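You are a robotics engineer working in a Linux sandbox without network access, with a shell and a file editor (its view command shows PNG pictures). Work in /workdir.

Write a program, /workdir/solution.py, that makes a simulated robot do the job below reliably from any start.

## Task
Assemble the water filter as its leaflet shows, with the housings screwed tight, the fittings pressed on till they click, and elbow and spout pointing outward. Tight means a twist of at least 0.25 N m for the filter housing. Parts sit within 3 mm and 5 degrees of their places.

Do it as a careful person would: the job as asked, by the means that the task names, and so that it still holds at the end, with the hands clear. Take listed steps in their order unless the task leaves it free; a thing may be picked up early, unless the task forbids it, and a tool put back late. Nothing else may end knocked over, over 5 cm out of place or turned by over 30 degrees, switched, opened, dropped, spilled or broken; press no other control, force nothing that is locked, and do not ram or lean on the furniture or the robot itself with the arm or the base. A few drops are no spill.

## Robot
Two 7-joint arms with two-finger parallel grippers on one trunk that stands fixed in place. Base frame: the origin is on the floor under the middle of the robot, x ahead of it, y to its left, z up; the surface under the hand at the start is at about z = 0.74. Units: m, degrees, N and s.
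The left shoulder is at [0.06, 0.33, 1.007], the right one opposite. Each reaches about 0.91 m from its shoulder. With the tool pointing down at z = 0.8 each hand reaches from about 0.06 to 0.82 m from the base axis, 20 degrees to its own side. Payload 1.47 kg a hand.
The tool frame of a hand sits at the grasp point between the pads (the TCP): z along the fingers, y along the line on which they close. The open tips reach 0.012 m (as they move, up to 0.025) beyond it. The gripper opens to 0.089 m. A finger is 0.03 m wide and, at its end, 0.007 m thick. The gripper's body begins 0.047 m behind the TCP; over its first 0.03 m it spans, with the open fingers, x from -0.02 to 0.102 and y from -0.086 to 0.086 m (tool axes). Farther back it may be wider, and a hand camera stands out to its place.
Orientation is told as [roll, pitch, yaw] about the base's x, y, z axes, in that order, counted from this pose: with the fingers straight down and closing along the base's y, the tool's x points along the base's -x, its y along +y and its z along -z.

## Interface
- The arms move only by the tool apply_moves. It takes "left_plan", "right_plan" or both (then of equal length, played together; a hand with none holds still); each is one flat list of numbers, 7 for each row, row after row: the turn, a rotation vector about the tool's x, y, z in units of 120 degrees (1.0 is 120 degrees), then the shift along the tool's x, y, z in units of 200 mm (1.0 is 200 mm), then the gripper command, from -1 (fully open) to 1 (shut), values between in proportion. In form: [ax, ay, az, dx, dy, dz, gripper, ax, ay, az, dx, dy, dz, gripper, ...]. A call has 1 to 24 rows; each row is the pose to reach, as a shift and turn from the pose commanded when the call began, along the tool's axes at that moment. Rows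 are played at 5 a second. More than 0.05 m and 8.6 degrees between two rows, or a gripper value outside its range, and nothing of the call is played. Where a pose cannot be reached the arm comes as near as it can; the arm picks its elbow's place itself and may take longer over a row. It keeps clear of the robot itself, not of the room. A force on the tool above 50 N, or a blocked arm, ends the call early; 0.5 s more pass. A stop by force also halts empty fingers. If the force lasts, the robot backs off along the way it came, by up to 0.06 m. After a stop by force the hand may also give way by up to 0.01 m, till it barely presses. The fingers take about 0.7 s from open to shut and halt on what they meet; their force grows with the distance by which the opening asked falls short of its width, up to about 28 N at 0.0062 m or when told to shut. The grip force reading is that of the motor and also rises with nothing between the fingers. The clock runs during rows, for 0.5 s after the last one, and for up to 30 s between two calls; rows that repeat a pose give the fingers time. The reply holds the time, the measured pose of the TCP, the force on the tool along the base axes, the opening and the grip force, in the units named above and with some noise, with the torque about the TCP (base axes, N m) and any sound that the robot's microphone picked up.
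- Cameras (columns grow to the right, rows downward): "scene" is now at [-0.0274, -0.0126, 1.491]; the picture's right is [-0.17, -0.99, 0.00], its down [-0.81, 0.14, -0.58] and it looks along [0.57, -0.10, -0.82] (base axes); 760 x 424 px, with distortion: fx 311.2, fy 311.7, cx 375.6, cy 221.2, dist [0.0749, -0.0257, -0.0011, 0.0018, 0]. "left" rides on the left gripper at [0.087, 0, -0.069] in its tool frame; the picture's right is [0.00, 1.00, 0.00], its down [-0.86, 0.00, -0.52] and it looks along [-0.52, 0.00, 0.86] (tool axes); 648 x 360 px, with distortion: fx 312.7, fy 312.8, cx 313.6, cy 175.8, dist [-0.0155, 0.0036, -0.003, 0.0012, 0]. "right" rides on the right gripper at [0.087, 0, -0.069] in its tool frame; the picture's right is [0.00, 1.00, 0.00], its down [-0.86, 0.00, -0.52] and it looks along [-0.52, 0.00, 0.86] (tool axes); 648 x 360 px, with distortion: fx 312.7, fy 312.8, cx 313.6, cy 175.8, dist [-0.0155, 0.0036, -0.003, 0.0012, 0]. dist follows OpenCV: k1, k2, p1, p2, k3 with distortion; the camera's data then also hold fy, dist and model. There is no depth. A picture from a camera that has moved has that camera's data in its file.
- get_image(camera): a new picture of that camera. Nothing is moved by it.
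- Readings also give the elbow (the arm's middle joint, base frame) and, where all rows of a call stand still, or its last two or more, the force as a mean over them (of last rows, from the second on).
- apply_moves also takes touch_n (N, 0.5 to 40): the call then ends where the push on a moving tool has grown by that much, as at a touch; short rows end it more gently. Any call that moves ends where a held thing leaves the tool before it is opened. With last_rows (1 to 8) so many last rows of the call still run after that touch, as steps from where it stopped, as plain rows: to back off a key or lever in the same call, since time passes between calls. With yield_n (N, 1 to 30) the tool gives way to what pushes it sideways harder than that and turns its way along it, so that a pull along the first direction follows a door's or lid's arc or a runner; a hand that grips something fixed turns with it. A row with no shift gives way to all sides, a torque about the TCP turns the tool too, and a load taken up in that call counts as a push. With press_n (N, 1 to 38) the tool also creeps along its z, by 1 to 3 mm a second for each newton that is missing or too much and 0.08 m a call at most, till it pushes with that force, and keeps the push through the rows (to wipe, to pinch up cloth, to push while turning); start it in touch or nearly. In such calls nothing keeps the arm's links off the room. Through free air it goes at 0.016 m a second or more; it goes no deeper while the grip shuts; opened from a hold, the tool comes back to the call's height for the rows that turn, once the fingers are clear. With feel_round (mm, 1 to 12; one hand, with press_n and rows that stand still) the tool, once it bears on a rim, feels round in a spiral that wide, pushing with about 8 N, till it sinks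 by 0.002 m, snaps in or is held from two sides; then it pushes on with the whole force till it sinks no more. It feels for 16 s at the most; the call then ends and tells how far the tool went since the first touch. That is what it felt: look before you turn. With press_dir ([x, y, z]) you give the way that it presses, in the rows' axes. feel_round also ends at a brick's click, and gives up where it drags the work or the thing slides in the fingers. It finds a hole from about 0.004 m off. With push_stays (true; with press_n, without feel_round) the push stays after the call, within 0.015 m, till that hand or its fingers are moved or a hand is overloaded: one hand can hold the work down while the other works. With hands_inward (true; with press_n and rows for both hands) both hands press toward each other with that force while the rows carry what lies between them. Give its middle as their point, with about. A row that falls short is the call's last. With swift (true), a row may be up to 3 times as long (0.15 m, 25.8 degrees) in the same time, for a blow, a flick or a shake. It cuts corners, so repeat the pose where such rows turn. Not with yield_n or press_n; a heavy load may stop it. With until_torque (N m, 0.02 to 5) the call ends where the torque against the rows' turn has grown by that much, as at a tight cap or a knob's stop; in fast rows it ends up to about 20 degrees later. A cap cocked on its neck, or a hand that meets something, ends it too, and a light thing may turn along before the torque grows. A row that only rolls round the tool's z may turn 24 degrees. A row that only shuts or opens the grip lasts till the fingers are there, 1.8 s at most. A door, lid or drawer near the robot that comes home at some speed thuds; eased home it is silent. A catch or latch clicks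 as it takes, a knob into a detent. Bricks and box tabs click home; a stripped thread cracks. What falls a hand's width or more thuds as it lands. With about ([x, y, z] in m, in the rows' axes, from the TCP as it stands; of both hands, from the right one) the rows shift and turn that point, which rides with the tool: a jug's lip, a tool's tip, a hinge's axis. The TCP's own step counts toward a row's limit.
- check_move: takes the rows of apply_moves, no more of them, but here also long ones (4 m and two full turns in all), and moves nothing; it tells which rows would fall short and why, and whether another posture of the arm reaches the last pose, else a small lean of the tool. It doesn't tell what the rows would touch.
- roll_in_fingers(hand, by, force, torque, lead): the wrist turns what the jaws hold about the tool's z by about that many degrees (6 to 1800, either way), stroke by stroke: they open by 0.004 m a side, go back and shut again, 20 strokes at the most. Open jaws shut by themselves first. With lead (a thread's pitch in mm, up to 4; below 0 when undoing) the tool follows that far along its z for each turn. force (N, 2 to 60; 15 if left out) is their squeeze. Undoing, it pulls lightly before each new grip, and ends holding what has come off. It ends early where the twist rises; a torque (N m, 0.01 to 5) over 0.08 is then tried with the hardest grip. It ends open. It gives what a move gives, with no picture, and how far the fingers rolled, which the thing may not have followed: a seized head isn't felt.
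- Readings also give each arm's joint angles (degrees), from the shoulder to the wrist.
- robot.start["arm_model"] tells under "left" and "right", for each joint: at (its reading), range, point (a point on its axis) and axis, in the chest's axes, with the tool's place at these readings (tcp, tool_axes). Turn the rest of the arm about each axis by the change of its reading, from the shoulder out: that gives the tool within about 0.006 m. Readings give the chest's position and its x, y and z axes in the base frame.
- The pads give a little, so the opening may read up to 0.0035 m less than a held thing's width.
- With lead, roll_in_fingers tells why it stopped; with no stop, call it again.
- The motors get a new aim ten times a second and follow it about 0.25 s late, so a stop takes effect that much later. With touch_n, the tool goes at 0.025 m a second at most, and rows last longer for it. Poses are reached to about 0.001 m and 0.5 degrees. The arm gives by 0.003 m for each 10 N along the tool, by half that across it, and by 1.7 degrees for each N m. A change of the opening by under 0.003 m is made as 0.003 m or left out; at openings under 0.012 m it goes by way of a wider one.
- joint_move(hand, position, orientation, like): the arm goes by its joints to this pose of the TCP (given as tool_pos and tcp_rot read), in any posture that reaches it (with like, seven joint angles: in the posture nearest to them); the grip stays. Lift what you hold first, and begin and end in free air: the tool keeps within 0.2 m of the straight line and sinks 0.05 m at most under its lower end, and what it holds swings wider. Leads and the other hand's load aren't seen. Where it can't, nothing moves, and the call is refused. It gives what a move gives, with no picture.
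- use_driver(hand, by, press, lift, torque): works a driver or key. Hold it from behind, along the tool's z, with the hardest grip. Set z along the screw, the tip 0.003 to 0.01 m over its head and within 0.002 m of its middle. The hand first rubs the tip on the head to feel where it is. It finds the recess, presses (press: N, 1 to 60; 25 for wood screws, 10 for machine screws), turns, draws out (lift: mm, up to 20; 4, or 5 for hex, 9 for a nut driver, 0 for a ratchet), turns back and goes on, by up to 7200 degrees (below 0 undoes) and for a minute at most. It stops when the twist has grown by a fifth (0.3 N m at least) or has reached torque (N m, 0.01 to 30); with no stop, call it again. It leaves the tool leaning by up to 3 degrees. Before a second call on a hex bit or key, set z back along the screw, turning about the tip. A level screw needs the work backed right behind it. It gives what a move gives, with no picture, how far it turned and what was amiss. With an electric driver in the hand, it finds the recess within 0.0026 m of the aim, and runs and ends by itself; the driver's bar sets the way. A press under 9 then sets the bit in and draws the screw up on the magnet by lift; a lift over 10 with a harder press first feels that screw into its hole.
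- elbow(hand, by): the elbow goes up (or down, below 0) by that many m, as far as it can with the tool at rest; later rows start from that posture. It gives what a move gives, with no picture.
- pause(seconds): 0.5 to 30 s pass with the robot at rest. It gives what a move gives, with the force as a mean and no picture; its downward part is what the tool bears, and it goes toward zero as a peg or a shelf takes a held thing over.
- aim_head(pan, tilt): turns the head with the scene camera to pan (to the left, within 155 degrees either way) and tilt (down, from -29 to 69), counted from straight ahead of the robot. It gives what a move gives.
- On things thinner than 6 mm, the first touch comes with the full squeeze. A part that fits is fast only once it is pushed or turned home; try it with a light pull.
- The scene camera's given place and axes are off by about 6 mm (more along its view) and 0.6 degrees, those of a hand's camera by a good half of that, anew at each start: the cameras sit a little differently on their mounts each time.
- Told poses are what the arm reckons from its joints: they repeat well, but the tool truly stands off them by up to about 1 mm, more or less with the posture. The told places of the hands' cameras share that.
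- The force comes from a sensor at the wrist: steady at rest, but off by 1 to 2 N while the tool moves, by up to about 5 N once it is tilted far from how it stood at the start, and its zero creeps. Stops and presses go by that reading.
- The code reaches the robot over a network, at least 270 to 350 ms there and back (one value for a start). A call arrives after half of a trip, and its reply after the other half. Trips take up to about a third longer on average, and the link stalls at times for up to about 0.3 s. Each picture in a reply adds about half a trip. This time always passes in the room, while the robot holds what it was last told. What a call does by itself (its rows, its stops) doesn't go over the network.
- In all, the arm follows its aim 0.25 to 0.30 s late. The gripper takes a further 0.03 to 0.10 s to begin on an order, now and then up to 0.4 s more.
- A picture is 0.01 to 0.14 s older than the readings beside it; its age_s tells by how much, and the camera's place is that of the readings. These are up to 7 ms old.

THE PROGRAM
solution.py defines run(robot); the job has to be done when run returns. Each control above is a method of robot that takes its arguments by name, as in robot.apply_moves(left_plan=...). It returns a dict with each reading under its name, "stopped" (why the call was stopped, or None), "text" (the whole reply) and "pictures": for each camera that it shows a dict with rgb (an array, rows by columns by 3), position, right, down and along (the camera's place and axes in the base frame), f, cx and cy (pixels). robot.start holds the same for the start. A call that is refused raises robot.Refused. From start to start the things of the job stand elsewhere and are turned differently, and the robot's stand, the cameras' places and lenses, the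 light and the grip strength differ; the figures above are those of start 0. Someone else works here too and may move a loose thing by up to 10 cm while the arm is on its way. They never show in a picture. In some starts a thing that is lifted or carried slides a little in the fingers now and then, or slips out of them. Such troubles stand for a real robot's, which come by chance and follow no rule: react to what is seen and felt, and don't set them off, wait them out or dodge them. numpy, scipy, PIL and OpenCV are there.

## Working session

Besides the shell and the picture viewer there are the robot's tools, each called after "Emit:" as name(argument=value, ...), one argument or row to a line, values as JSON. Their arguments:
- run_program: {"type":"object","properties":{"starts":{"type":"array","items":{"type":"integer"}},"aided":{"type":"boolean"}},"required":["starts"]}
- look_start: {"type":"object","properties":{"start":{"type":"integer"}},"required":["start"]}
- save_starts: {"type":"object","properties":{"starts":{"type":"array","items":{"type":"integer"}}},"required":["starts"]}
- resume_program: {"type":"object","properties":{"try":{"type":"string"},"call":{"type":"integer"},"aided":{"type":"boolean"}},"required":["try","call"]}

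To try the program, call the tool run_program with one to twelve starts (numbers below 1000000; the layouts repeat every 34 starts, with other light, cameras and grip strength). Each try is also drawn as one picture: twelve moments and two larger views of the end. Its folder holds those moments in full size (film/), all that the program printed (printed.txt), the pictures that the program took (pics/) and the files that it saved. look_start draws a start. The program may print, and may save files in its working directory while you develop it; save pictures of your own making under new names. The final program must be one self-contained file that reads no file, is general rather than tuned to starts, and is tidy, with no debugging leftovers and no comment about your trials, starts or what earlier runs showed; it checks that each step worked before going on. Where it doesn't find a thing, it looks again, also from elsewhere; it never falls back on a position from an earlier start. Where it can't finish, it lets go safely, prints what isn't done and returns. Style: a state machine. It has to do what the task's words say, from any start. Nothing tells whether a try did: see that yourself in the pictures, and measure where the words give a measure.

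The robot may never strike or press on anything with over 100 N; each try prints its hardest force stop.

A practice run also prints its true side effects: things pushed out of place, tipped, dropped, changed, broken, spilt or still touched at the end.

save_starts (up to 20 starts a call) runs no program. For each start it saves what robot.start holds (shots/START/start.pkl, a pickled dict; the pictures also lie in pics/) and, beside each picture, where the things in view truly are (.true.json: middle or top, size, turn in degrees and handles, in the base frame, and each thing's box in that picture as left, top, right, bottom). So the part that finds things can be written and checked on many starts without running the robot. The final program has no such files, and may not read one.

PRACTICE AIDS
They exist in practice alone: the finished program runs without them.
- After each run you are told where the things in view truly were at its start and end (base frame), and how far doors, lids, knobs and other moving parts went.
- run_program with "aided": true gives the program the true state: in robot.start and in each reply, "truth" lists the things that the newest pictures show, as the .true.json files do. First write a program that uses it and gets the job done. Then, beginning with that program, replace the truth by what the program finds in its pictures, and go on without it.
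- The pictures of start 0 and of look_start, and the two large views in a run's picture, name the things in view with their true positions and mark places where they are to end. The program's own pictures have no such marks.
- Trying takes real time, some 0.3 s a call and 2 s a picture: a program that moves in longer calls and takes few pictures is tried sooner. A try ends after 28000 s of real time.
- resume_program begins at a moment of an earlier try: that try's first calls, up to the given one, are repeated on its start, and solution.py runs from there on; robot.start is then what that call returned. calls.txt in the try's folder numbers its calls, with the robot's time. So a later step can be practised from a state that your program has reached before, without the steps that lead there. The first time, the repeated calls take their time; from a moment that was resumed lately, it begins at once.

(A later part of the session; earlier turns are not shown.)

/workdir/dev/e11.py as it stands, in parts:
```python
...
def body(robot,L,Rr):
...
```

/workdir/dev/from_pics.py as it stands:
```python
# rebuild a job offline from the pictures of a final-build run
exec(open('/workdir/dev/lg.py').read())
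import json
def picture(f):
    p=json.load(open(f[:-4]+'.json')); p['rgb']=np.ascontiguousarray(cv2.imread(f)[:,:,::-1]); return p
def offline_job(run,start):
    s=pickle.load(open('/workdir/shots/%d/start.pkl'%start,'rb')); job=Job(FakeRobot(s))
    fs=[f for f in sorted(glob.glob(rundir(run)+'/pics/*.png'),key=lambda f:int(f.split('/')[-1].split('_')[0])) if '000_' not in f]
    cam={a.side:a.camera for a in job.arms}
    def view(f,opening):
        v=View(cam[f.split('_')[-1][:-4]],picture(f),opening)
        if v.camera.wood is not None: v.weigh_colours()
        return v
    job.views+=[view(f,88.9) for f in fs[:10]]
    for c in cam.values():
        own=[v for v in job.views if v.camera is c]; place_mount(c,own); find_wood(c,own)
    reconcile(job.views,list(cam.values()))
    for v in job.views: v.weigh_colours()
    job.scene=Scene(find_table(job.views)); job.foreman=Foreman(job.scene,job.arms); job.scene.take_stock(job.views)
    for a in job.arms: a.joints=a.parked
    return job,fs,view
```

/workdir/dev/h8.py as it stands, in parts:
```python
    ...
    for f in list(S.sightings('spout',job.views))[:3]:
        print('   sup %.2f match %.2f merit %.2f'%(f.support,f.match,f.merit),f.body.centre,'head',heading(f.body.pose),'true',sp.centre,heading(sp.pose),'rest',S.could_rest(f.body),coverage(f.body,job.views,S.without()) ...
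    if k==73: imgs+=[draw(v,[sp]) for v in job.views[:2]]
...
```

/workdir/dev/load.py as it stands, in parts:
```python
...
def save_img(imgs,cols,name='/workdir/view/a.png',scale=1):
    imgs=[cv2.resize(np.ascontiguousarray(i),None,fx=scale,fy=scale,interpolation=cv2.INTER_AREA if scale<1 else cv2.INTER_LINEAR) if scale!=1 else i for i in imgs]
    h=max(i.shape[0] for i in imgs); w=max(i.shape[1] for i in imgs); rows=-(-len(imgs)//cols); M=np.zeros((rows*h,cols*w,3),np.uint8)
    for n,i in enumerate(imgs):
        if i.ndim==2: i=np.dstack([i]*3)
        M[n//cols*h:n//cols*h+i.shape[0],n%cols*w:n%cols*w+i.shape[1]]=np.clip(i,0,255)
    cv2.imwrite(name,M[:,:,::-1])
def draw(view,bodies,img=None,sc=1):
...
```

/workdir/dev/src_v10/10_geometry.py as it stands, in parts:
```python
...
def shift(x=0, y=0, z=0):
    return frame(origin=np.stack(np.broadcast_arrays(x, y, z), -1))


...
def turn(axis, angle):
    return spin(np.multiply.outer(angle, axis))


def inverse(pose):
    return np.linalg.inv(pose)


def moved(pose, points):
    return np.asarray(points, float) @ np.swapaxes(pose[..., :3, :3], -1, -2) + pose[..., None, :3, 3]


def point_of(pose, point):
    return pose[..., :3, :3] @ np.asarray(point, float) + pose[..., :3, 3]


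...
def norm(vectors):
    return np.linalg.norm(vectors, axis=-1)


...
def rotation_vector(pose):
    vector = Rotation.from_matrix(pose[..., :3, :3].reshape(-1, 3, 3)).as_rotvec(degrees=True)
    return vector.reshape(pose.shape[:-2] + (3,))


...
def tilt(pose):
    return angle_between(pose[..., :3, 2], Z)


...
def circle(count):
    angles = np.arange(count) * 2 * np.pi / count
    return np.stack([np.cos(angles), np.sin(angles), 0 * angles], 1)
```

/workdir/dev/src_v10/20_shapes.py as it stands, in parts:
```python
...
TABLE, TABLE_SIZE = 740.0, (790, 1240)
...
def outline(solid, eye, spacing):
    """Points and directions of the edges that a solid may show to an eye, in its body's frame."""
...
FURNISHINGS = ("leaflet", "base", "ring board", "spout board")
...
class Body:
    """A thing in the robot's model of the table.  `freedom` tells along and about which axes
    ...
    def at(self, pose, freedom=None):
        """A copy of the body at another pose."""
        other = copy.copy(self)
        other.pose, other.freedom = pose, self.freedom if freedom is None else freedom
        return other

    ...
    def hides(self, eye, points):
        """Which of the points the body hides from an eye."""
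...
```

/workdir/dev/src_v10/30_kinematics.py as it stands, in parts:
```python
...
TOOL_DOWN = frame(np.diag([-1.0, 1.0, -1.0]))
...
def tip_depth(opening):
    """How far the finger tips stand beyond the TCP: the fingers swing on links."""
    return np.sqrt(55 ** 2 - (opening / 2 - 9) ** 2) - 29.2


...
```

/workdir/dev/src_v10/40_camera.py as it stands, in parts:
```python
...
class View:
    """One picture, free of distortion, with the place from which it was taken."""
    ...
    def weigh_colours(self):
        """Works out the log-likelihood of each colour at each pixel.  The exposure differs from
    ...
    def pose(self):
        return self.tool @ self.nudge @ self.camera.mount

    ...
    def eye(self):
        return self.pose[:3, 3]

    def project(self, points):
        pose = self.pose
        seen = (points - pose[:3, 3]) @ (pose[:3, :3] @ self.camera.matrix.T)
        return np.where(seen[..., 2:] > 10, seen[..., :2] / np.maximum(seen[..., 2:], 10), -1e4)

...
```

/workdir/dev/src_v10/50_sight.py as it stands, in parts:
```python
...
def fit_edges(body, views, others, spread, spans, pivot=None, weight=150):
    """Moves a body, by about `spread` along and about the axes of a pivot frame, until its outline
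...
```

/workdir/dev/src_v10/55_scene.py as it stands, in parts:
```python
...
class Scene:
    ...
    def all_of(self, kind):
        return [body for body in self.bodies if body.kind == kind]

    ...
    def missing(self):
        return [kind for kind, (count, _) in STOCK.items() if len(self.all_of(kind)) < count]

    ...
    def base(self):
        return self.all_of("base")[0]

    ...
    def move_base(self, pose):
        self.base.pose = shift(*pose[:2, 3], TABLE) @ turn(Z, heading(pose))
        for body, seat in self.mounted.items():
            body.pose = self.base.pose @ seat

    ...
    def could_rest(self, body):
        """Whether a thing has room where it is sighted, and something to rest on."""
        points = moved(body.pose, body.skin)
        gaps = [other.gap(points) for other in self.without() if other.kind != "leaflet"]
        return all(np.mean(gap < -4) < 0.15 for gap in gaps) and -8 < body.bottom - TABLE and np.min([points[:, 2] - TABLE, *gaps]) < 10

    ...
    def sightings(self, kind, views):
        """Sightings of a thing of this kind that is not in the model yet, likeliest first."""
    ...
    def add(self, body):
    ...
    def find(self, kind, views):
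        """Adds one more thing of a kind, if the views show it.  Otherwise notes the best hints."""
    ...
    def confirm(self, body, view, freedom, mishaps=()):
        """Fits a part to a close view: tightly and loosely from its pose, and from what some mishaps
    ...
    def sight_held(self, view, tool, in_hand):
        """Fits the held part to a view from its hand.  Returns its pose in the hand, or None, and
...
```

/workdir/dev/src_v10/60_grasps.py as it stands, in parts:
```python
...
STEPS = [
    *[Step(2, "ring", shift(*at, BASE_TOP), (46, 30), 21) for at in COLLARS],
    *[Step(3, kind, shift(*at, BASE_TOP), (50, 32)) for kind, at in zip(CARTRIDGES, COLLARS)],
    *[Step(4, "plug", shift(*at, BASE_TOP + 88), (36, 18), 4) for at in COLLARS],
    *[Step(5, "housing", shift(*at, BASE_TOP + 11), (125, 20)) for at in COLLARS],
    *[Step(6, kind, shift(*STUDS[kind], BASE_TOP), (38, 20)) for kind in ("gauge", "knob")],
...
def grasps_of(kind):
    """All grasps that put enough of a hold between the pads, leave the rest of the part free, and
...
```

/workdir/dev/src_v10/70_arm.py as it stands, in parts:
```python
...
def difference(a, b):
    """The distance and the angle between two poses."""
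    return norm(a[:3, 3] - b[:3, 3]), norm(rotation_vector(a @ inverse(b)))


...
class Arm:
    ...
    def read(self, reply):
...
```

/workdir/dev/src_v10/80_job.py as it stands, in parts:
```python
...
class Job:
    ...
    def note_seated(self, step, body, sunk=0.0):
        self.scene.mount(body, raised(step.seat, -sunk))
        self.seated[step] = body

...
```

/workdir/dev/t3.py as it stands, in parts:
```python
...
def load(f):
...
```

View /workdir/view/a.png

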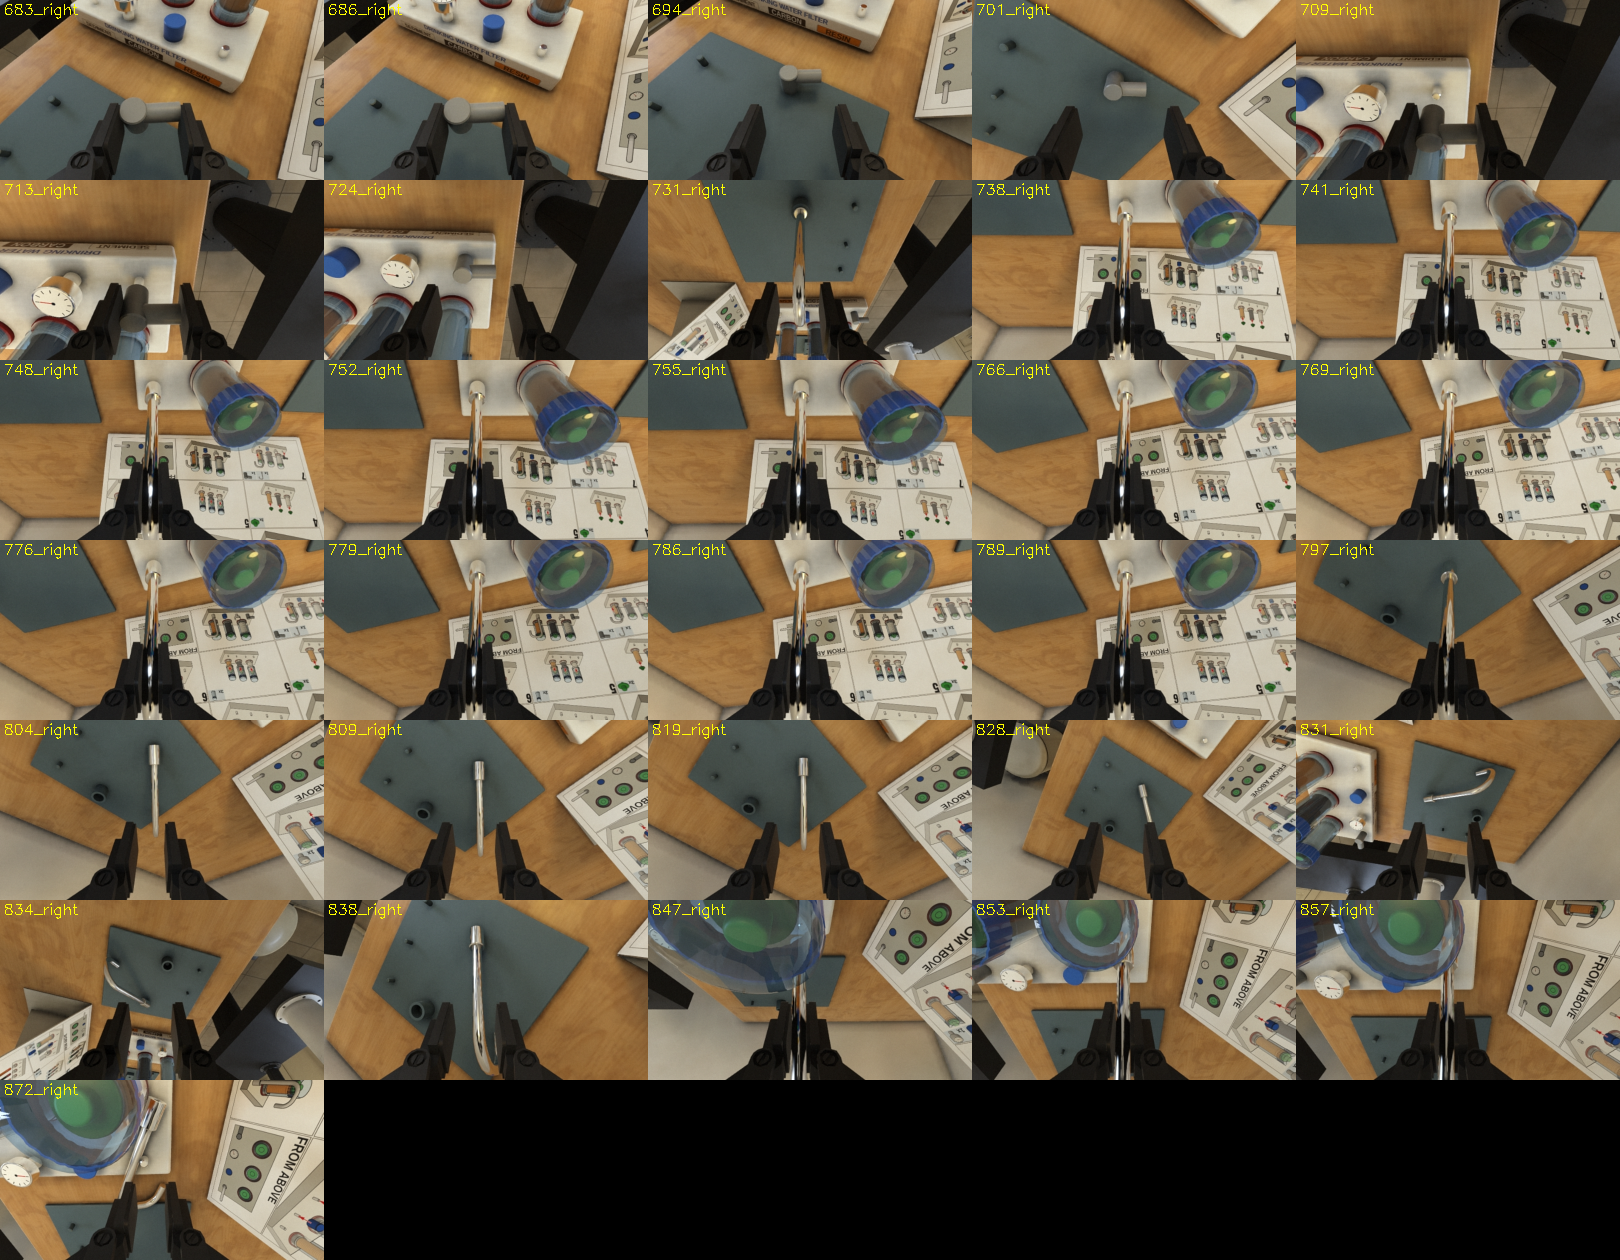

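```bash
cd /workdir; python - <<'E'
import glob,re,collections
C=collections.Counter()
for f in sorted(glob.glob('runs/*/trace.txt')):
    L=open(f).read().split('\n'); kind=None
    for i,l in enumerate(L):
        if l.startswith('== '): kind=l.split()[2]
        if re.search(r'snap \d+ press',l):
            j=i+1
            while j<len(L) and not re.search(r'snap \d+ ',L[j]) : j+=1
            k=i-1
            while not re.search(r'snap \d+ ',L[k]): k-=1
            blk='\n'.join(L[k:j]); heard='heard' in blk; n=blk.count("{'press_n'")
            C[kind,heard,L[j].split()[6] if j<len(L) and len(L[j].split())>6 else '?']+=1
            if not heard: print(f,l,[x[:110] for x in L[j-2:j+5]])
print(C)
E
grep -h heard runs/03*/trace.txt | sed 's/.*\[//' | sed 's/[0-9.]\+/N/g' | sort | uniq -c | sort -rn | head
```

```text
runs/023_start69/trace.txt   1511 s call 707 snap 200 press height -0.9 F [-0.2 -0.3  1.3] ["     {'press_n': 34} turned -0 moved [-0.1  4.3 -7.7] F [-4.5 -0.  29.5] Tz -0.07 w 12.0", "While in 'press': the spout did not click on", '  1526 s call 714 snap 201 recover ', '  1530 s call 716 snap 202 decide ', '  1530 s call 716 snap 203 replan ', '  1530 s call 716 snap 204 lay_down ', "     ! 717 apply_moves {'touch_n': 4} ['stopped in row 12 (right hand): the force on the tool changed by as mu"]
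runs/026_start91/trace.txt   1504 s call 698 snap 209 press height -5.1 F [0.2 0.1 0.4] ["     ! 700 apply_moves {'press_n': 26} ['stopped in row 7 (right hand): the held thing left the tool']", "While in 'press': the held thing left the tool", '  1509 s call 700 snap 210 recover ', '  1513 s call 702 snap 211 decide ', "  1513 s call 702 snap 212 hunt missing ['spout board', 'spout']", '     find spout board True [ 516.1 -307.1  757. ] sup 0.67 match 0.87 ', '     find spout False [] sup 0.26 match 0.08 ']
runs/030_start213/trace.txt   2280 s call 958 snap 336 press height 3.8 F [0.1 0.1 0.6] ["     {'press_n': 34} turned -0 moved [  0.6   1.2 -12.5] F [-5.5 -1.1 28.4] Tz -0.04 w 12.1", "     ! 965 apply_moves {'touch_n': 5} ['stopped in row 4 (right hand): the force on the tool changed by as muc", '  2295 s call 965 snap 337 release height -8.5 F [1.  1.2 4.1] w 12.1', '  2299 s call 968 snap 338 check ', '     base sup 0.78 [-0.2 -0.5 -1.5] [-0.0, 0.22, 0.07] truth-est [0.3 0.1 0. ] tilt 0/0', '     confirm spout True sup 0.61 match 0.25 [ 0.1 -0.8  0.2] [-0.4  0.5  0.1] ', '  2300 s call 970 snap 339 decide ']
runs/030_start217/trace.txt   2685 s call 1225 snap 320 press height 0.1 F [-0.3 -0.4  1. ] ["     {'press_n': 34} turned 0 moved [ 0.1  0.  -0.1] F [-11.8   9.1  33.3] Tz -0.30 w 27.9", "     ! 1232 apply_moves {'touch_n': 5} ['stopped in row 4 (left hand): the force on the tool changed by as muc", '  2699 s call 1232 snap 321 release height 0.9 F [ 2.5 -2.3  1.1] w 27.9', '  2702 s call 1234 snap 322 check ', '     base sup 0.59 [-0.2 -0.5 -0.4] [0.04, 0.18, 0.1] truth-est [0.2 0.1 0. ] tilt 0/0', '     confirm knob True sup 0.93 match 0.40 [-0.7 -0.6  0.5] [-1.2  0.8  0. ] truth-est [0.2 0.7 0.6] tilt 0/1', '  2704 s call 1236 snap 323 decide ']
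runs/039_start265/trace.txt   1028 s call 453 snap 130 press height 1.7 F [-0.9 -1.   5.4] ["     {'press_n': 34} turned 0 moved [ 1.4 -0.5 -5.2] F [-10.2  -7.3  30.6] Tz -0.16 w 12.0", "     ! 460 apply_moves {'touch_n': 5} ['stopped in row 4 (right hand): the force on the tool changed by as muc", '  1041 s call 460 snap 131 release height -3.9 F [2.8 0.8 0. ] w 12.0', '  1044 s call 462 snap 132 check ', '     base sup 0.55 [-0.1 -0.8 -0.1] [0.19, 0.08, 0.32] truth-est [-0.6 -1.   0. ] tilt 0/0', '     confirm spout True sup 0.62 match 0.00 [ 0.  -0.4  0.1] [0.4 1.7 1.1] ', '  1046 s call 464 snap 133 decide ']
Counter({('knob', True, 'release'): 67, ('gauge', True, 'release'): 60, ('spout', True, 'release'): 51, ('elbow', True, 'release'): 47, ('spout', False, 'recover'): 2, ('spout', False, 'release'): 2, ('knob', False, 'release'): 1})
     45 'heard: snap']
     25 'heard: thud']
      6 'heard: thud, thud']
      3 -N, -N, -N]', 'heard: snap', 'stopped in row N (right hand): it sank and bears again, or is held from two sides']
      1 'heard: thud, thud, thud']
      1 'heard: thud', 'stopped (left hand): the held thing left the tool']
```

Emit:
save_starts(
  starts=[289,295,296],
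)

```text
shots/289: start.pkl, pics/000_scene.true.json, pics/000_right.true.json, pics/000_left.true.json
shots/295: start.pkl, pics/000_scene.true.json, pics/000_right.true.json, pics/000_left.true.json
shots/296: start.pkl, pics/000_scene.true.json, pics/000_right.true.json, pics/000_left.true.json
```

```bash
cd /workdir; export OMP_NUM_THREADS=1 OPENBLAS_NUM_THREADS=1; cat > dev/k1.py <<'E'
exec(open('/workdir/dev/from_pics.py').read())
import sys
s=int(sys.argv[1]); job,fs,view=offline_job('040_start%d'%s,s)
for a in job.arms: a.robot=None
job.robot=None; job.views=[]
pickle.dump(job,open('/workdir/dev/job%d.pkl'%s,'wb')); print(s,job.scene.missing())
E
(python dev/k1.py 295 & python dev/k1.py 296; wait) 2>&1 | tail; sed -n 1,184p src/40_camera.py | grep -n "class View" -A48; grep -n "CAMERA_IN_TOOL =" -B3 -A10 src/*.py
```

```text
295 []
296 ['elbow']
40:class View:
41-    """One picture, free of distortion, with the place from which it was taken."""
42-
43-    def __init__(self, camera, picture, opening):
44-        self.camera, self.opening = camera, opening
45-        self.rgb = cv2.remap(picture["rgb"], *camera.maps, cv2.INTER_CUBIC, borderMode=cv2.BORDER_REPLICATE)
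46-        axes = np.transpose([picture["right"], picture["down"], picture["along"]])
47-        self.tool = frame(Rotation.from_matrix(axes).as_matrix(), 1000 * np.array(picture["position"])) @ inverse(CAMERA_IN_TOOL)
48-        self.fingers, self.nudge = finger_body(self.tool, opening), np.eye(4)
49-        self.smooth = cv2.GaussianBlur(np.sqrt(self.rgb.astype(np.float32) + 8), (0, 0), 0.6)
50-        self.likeness, self.likeliest = {}, None
51-
52-    def tints(self):
53-        red, green, blue = np.moveaxis(2 * np.log(self.smooth), -1, 0)
54-        return np.dstack([red - green, blue - green, green])
55-
56-    def weigh_colours(self):
57-        """Works out the log-likelihood of each colour at each pixel.  The exposure differs from
58-        picture to picture, so it is taken from the wood or the boards in view.  A board may look
59-        bluer than it is, and then so does what stands on it."""
60-        def offsets(name, width):
61-            found = tints[::3, ::3].reshape(-1, 3) - COLOURS[name][0]
62-            return found[(norm(found[:, :2]) < width) & (np.abs(found[:, 2]) < 0.6)]
63-
64-        tints = self.tints() - self.camera.wood
65-        tints -= np.median(np.vstack([offsets("wood", 0.08), offsets("teal", 0.08)[::4], np.zeros((100, 3))]), 0).astype(np.float32)
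66-        cast = BLUISH * max(0, np.median(np.r_[offsets("teal", 0.13) @ BLUISH, np.zeros(500)]))
67-        for name, (mean, spread) in COLOURS.items():
68-            distance = np.sum(((tints - np.float32(mean + cast * (name in BOARD_LIKE))) / np.float32(spread)) ** 2, -1)
69-            self.likeness[name] = (-5.5 * np.log1p(distance / 8) - np.sum(np.log(spread))).astype(np.float16)
70-        self.likeliest = np.max([np.float32(likeness) for likeness in self.likeness.values()], 0)
71-
72-    @property
73-    def pose(self):
74-        return self.tool @ self.nudge @ self.camera.mount
75-
76-    @property
77-    def eye(self):
78-        return self.pose[:3, 3]
79-
80-    def project(self, points):
81-        pose = self.pose
82-        seen = (points - pose[:3, 3]) @ (pose[:3, :3] @ self.camera.matrix.T)
83-        return np.where(seen[..., 2:] > 10, seen[..., :2] / np.maximum(seen[..., 2:], 10), -1e4)
84-
85-    def shows(self, pixels, border=2):
86-        return ((pixels > border) & (pixels < np.array([self.camera.width, self.camera.height]) - 1 - border)).all(-1)
87-
88-    def look_up(self, picture, pixels):
src/30_kinematics.py-6-
src/30_kinematics.py-7-FULL_OPENING = 89.0
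src/30_kinematics.py-8-TOOL_DOWN = frame(np.diag([-1.0, 1.0, -1.0]))
src/30_kinematics.py:9:CAMERA_IN_TOOL = shift(86.7, 0, -69.6) @ turn(Y, -31.13) @ turn(Z, 90)
src/30_kinematics.py-10-
src/30_kinematics.py-11-
src/30_kinematics.py-12-def tip_depth(opening):
src/30_kinematics.py-13-    """How far the finger tips stand beyond the TCP: the fingers swing on links."""
src/30_kinematics.py-14-    return np.sqrt(55 ** 2 - (opening / 2 - 9) ** 2) - 29.2
src/30_kinematics.py-15-
src/30_kinematics.py-16-
src/30_kinematics.py-17-def balls(points, radius):
src/30_kinematics.py-18-    points = np.atleast_2d(np.asarray(points, float))
src/30_kinematics.py-19-    return np.c_[points, np.full(len(points), float(radius))]
```

```bash
cd /workdir; export OMP_NUM_THREADS=1 OPENBLAS_NUM_THREADS=1; cat > dev/kk.py <<'E'
exec(open('/workdir/dev/from_pics.py').read())
def late(s):
    job=pickle.load(open('/workdir/dev/job%d.pkl'%s,'rb')); S=job.scene; cam={a.side:a.camera for a in job.arms}
    def view(n,opening):
        f=glob.glob('/workdir/runs/040_start%d/pics/%03d_*.png'%(s,n))[0]; v=View(cam[f.split('_')[-1][:-4]],picture(f),opening); v.weigh_colours(); return v
    end={295:(472,-33,-0.6),296:(557,-104,-91),289:(609,42,0)}[s]
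    S.move_base(shift(end[0],end[1],TABLE)@turn(Z,end[2])); home=S.all_of('spout')[0]
    S.bodies=[b for b in S.bodies if b.kind in FURNISHINGS]
    for st in STEPS[:15]:
        b=Body(st.kind,np.eye(4)); S.bodies.append(b); job.note_seated(st,b,6*(st.kind=='housing')); job.secured.add(b)
    return job,S,view,home
def roll(p): return 'centre %s tilt %.0f hook dir %s'%(point_of(p,Body('spout',p).middle),tilt(p),np.round(p[:3,0],2).tolist())
E
cat > dev/k2.py <<'E'
exec(open('/workdir/dev/kk.py').read())
job,S,view,home=late(296)
V=[view(n,0) for n in (869,872,875)]; v4=view(880,32); imgs=[]
for f in S.sightings('spout',V): print('sup %.2f match %.2f merit %.2f'%(f.support,f.match,f.merit),roll(f.body.pose),S.could_rest(f.body))
print(S.find('spout',V)); sp=S.all_of('spout')[0]; print(roll(sp.pose))
for v in V+[v4]: imgs.append(draw(v,[sp],sc=2)[60:660,350:950])
job,S,view,home=late(295); 
v=view(731,32); print(S.confirm(home,v,home.freedom*(1,1,.25,.3,.3,1)),roll(home.pose)); imgs.append(draw(v,[home],sc=2)[60:660,350:950])
as_taken=inverse(v.tool@shift(z=60))@home.pose; S.held=home
print('as taken', as_taken[:3,3], rotation_vector(as_taken@TOOL_DOWN))
for n in (738,741,748,752,755,766,769,776,786,797):
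    w=view(n,12); p,sl=S.sight_held(w,w.tool,as_taken); print(n,sl,p is not None and (p[:3,3],rotation_vector(p@inverse(as_taken))), 'foot on base',point_of(inverse(S.base.pose)@w.tool,p[:3,3]))
    if n in (738,755,797): imgs.append(draw(w,[home.at(w.tool@p),S.base],sc=3)[:600,650:1250])
save_img(imgs,4,scale=0.66)
E
time python dev/k2.py
```

```text
sup 0.18 match -0.02 merit 0.02 centre [ 516.7 -449.6  836.2] tilt 2 hook dir [0.39, 0.92, 0.02] True
sup 0.32 match 0.36 merit 0.07 centre [ 511.7 -352.6  780.5] tilt 70 hook dir [0.73, 0.48, -0.5] True
sup 0.28 match 0.17 merit 0.06 centre [ 481.8 -318.5  758.2] tilt 92 hook dir [-0.13, -0.99, -0.07] True
sup 0.36 match 0.31 merit 0.10 centre [ 832.7 -311.4  832.7] tilt 40 hook dir [0.23, 0.92, 0.31] True
sup 0.31 match 0.22 merit 0.06 centre [ 492.5 -349.6  763.3] tilt 90 hook dir [-0.98, 0.18, 0.03] True
sup 0.45 match 0.38 merit 0.12 centre [ 495.1 -349.3  760.5] tilt 88 hook dir [-0.99, 0.14, 0.04] True
True
centre [ 511.7 -352.6  780.5] tilt 70 hook dir [0.73, 0.48, -0.5]
True centre [ 503.5 -348.2  836.2] tilt 1 hook dir [0.01, 1.0, -0.01]
as taken [ 37.6  -1.3 137. ] [-0.1 15.  -1.1]
738 True (array([-24.6,  -1.7, 141.5]), array([  0.3, -28.7,   0.1])) foot on base [164.  -55.1  86.1]
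741 True (array([ 29.1,   0.3, 136. ]), array([-0.4, -1.5,  0.2])) foot on base [101.5 -51.5  77.9]
748 True (array([-63. ,  -0.2, 124.7]), array([ -0.3, -46. ,   0.1])) foot on base [188.5 -52.9 107.8]
752 True (array([122.8,  -1.1,  31.1]), array([ 0.3, 64.2,  0.2])) foot on base [-12.1 -54.  146.9]
755 True (array([122.9,  -2.4,  38.4]), array([ 0.8, 61.7, -0.1])) foot on base [ -9.6 -53.1 137.2]
766 True (array([107.5,  -2.9,  76.5]), array([ 0.9, 41.9, -0.2])) foot on base [ 15.2 -30.6 123.6]
769 True (array([ 29.2,   0.2, 141. ]), array([-0.4, -3.4,  0.2])) foot on base [105.  -51.6  74.2]
776 True (array([ 31.3,   0.2, 141.1]), array([-0.4, -2. ,  0.2])) foot on base [101.2 -51.3  75.8]
786 True (array([ 31.3,   0.2, 141. ]), array([-0.4, -2. ,  0.1])) foot on base [101.1 -51.1  75.8]
797 True (array([ 31.5,  -0.4, 141. ]), array([-0.1, -1.9,  0.2])) foot on base [  52.  -210.4   55.1]
real	0m15.638s
user	0m15.179s
sys	0m0.493s
```

View /workdir/view/a.png

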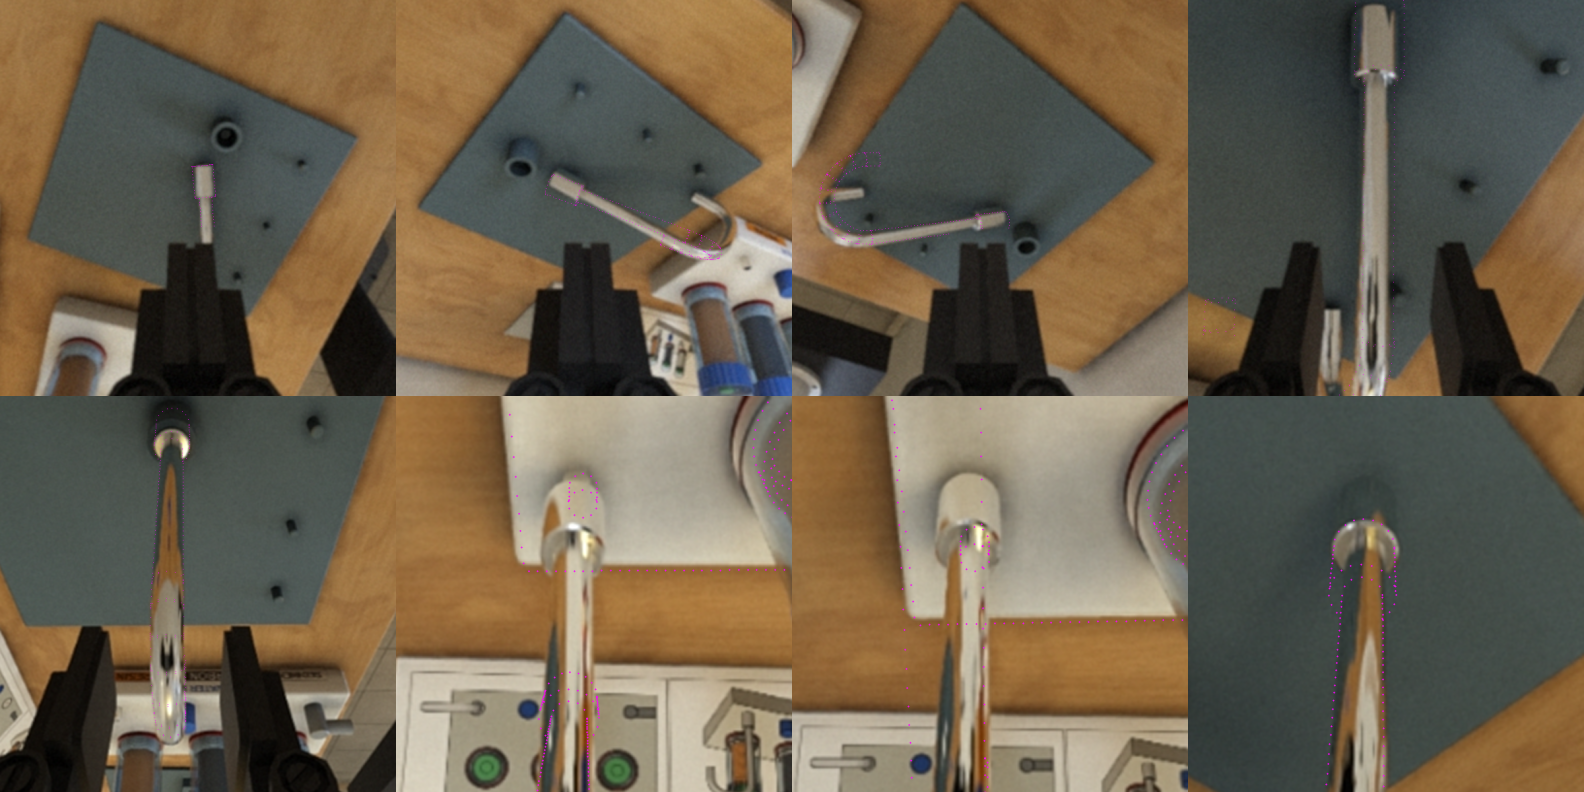

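```bash
cd /workdir; export OMP_NUM_THREADS=1 OPENBLAS_NUM_THREADS=1; cat > dev/k3.py <<'E'
exec(open('/workdir/dev/kk.py').read())
job,S,view,home=late(295); imgs=[]
v=view(731,32); S.confirm(home,v,home.freedom*(1,1,.25,.3,.3,1))
G=min(grasps_of('spout'),key=lambda g:norm((home.pose@g.tool-v.tool@shift(z=60))[:3,3])+3*norm(rotation_vector(home.pose@g.tool@inverse(v.tool))))
A=inverse(G.tool); print(G.width,G.tool[:3,3],A[:3,3], difference(home.pose@G.tool,v.tool@shift(z=60)))
S.held=home
def big(w,bodies):
    im=cv2.resize(w.rgb,None,fx=3,fy=3,interpolation=cv2.INTER_CUBIC)
    for b in bodies:
        eye=point_of(inverse(b.pose),w.eye); P=moved(b.pose,np.vstack([outline(s,eye,2)[0] for s in b.solids[:2]])); P=P[~b.hides(w.eye,P)]
        for u in (w.project(P)+.5)*3-.5:
            if abs(u).max()<5000: cv2.circle(im,(int(u[0]),int(u[1])),1,(255,0,255),-1)
    return im[60:860,800:1060]
for n in (738,741,748,755,769,797):
    w=view(n,12); imgs.append(big(w,[home.at(w.tool@A)]))
    print(n,'foot on base by as-taken',point_of(inverse(S.base.pose)@w.tool,A[:3,3]),'tilt',tilt(w.tool@A))
    grip=w.tool@shift(z=tip_depth(12)-8)
    out=[]
    for sw in range(-12,13,2):
      row=[]
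      for dz in (-6,0,6,12):
        b=Body('spout',shift(z=0)@grip@turn(Y,sw)@inverse(grip)@w.tool@A@shift(z=-dz))
        row.append('%.2f'%fit_edges(b,[w],[],(1.5,0.7,1.2,0.7,1.0,0.7),(5,3,2),grip,12))
      out.append('%d:'%sw+'/'.join(row))
    print('   ',' '.join(out))
save_img(imgs,6)
E
time python dev/k3.py; grep -h -A1 "align $" runs/027*/trace.txt | head -0; python - <<'E'
import glob,re
for f in sorted(glob.glob('/workdir/runs/02[3-7]*/trace.txt')):
    kind=None;o=[]
    for l in open(f):
        if l.startswith('== '): kind=l.split()[2]
        if kind=='spout' and 'held sup' in l: o.append(' '.join(l.split()[2:4])+('S' if 'SLID' in l else ''))
    if o: print(f[14:-10],o[:6])
E
```

```text
12 [  0.7   0.  142.4] [ 37.6   0.  137.4] (np.float64(1.2193088359531274), np.float64(1.0527602698530691))
738 foot on base by as-taken [102.9 -53.   74. ] tilt 0.1543545405915143
    -12:0.45/0.46/0.44/0.45 -10:0.39/0.43/0.39/0.50 -8:0.45/0.49/0.43/0.53 -6:0.46/0.46/0.43/0.47 -4:0.41/0.43/0.46/0.47 -2:0.42/0.44/0.42/0.52 0:0.38/0.45/0.49/0.55 2:0.37/0.47/0.49/0.55 4:0.40/0.46/0.45/0.41 6:0.36/0.42/0.39/0.38 8:0.37/0.41/0.38/0.33 10:0.36/0.37/0.36/0.37 12:0.41/0.32/0.37/0.37
741 foot on base by as-taken [ 93.5 -51.7  75. ] tilt 3.8107785982146543
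    -12:0.50/0.47/0.47/0.45 -10:0.45/0.46/0.42/0.49 -8:0.47/0.50/0.48/0.43 -6:0.51/0.45/0.49/0.48 -4:0.48/0.45/0.49/0.46 -2:0.43/0.42/0.52/0.46 0:0.39/0.44/0.45/0.45 2:0.38/0.43/0.54/0.51 4:0.33/0.44/0.39/0.38 6:0.29/0.40/0.35/0.32 8:0.29/0.35/0.35/0.32 10:0.33/0.32/0.30/0.33 12:0.32/0.29/0.34/0.37
748 foot on base by as-taken [ 92.2 -51.6  75.9] tilt 3.891980223541072
    -12:0.50/0.47/0.50/0.44 -10:0.48/0.45/0.48/0.50 -8:0.46/0.47/0.50/0.48 -6:0.44/0.47/0.48/0.47 -4:0.48/0.45/0.55/0.50 -2:0.45/0.43/0.52/0.47 0:0.39/0.47/0.46/0.50 2:0.39/0.45/0.44/0.47 4:0.36/0.48/0.49/0.38 6:0.40/0.42/0.37/0.31 8:0.30/0.33/0.28/0.33 10:0.28/0.32/0.31/0.34 12:0.27/0.30/0.28/0.34
755 foot on base by as-taken [ 93.  -51.5  56.3] tilt 4.050737979975253
    -12:0.49/0.46/0.39/0.42 -10:0.51/0.51/0.48/0.43 -8:0.47/0.44/0.46/0.38 -6:0.46/0.43/0.40/0.46 -4:0.43/0.40/0.46/0.45 -2:0.42/0.39/0.46/0.43 0:0.37/0.36/0.41/0.46 2:0.34/0.49/0.45/0.56 4:0.38/0.47/0.57/0.50 6:0.28/0.42/0.38/0.34 8:0.39/0.32/0.32/0.34 10:0.33/0.37/0.31/0.35 12:0.29/0.31/0.34/0.33
769 foot on base by as-taken [ 96.4 -49.3  76. ] tilt 3.2656364425942455
    -12:0.38/0.38/0.36/0.37 -10:0.47/0.44/0.38/0.34 -8:0.47/0.49/0.40/0.51 -6:0.49/0.52/0.46/0.57 -4:0.50/0.46/0.53/0.49 -2:0.53/0.51/0.57/0.56 0:0.41/0.51/0.53/0.59 2:0.45/0.49/0.57/0.60 4:0.40/0.52/0.52/0.47 6:0.43/0.45/0.43/0.40 8:0.36/0.40/0.39/0.36 10:0.37/0.38/0.37/0.31 12:0.37/0.35/0.37/0.34
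797 foot on base by as-taken [  47.6 -205.3   57.4] tilt 3.2781431617414305
    -12:0.33/0.27/0.30/0.27 -10:0.35/0.40/0.41/0.37 -8:0.44/0.45/0.40/0.42 -6:0.46/0.48/0.47/0.45 -4:0.47/0.51/0.47/0.47 -2:0.53/0.52/0.42/0.44 0:0.47/0.37/0.42/0.45 2:0.42/0.38/0.42/0.49 4:0.34/0.39/0.41/0.36 6:0.31/0.34/0.28/0.28 8:0.29/0.27/0.26/0.29 10:0.31/0.27/0.28/0.28 12:0.29/0.26/0.24/0.29
023_start68 ['0.42 0.56S', '0.53 0.47', '0.53 0.51']
023_start69 ['0.53 0.63S', '0.57 0.58', '0.58 0.62', '0.55 0.58', '0.52 0.61S', '0.58 0.56']
023_start70 ['0.50 0.60S', '0.66 0.69', '0.65 0.74S', '0.75 0.75']
023_start71 ['0.63 0.68', '0.63 0.64', '0.64 0.68', '0.62 0.64', '0.62 0.66']
023_start72 ['0.72 0.76', '0.69 0.66']
023_start73 ['0.68 0.80S', '0.80 0.79', '0.78 0.79']
023_start75 ['0.74 0.73', '0.71 0.73']
023_start76 ['0.74 0.76', '0.72 0.71']
023_start77 ['0.59 0.53', '0.54 0.48', '0.47 0.47', '0.51 0.53']
023_start78 ['0.70 0.67', '0.72 0.68', '0.73 0.66']
023_start79 ['0.72 0.74', '0.69 0.72']
025_start103 ['0.65 0.69', '0.62 0.69S', '0.69 0.69']
025_start105 ['0.63 0.66', '0.66 0.66']
025_start108 ['0.67 0.65', '0.69 0.72', '0.72 0.72']
025_start113 ['0.51 0.45', '0.53 0.55']
025_start80 ['0.60 0.60', '0.58 0.62', '0.56 0.64S', '0.62 0.59']
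025_start81 ['0.54 0.59', '0.62 0.52']
025_start82 ['0.70 0.69', '0.73 0.70']
025_start83 ['0.73 0.73', '0.71 0.71']
025_start84 ['0.70 0.72', '0.70 0.72']
025_start87 ['0.66 0.64', '0.69 0.70']
026_start104 ['0.69 0.72', '0.72 0.71']
026_start80 ['0.55 0.52', '0.53 0.50', '0.56 0.58']
026_start83 ['0.72 0.65', '0.68 0.64']
026_start85 ['0.59 0.58', '0.62 0.67']
026_start86 ['0.52 0.53', '0.56 0.59', '0.68 0.67']
026_start89 ['0.60 0.68S', '0.68 0.69', '0.72 0.71']
026_start91 ['0.36 0.45S', '0.59 0.63', '0.43 0.55S', '0.36 0.49S', '0.52 0.62S', '0.53 0.54']
026_start92 ['0.69 0.69', '0.70 0.69']
026_start94 ['0.68 0.69', '0.60 0.61']
026_start95 ['0.63 0.71S', '0.70 0.67', '0.70 0.70']
027_start100 ['0.65 0.66', '0.57 0.59', '0.59 0.68S', '0.62 0.63']
027_start101 ['0.58 0.59', '0.61 0.69S', '0.71 0.69', '0.72 0.72']
027_start102 ['0.70 0.74', '0.78 0.76']
027_start106 ['0.62 0.62', '0.63 0.62']
027_start107 ['0.69 0.79S', '0.75 0.74', '0.68 0.70']
027_start109 ['0.63 0.65', '0.64 0.66']
027_start90 ['0.59 0.58', '0.70 0.70']
027_start92 ['0.70 0.67', '0.70 0.70']
027_start93 ['0.68 0.68', '0.68 0.62']
027_start96 ['0.64 0.60', '0.68 0.71']
027_start97 ['0.59 0.62', '0.63 0.58']
027_start98 ['0.63 0.62', '0.63 0.71S', '0.76 0.77']
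real	0m24.994s
user	0m24.884s
sys	0m0.144s
```

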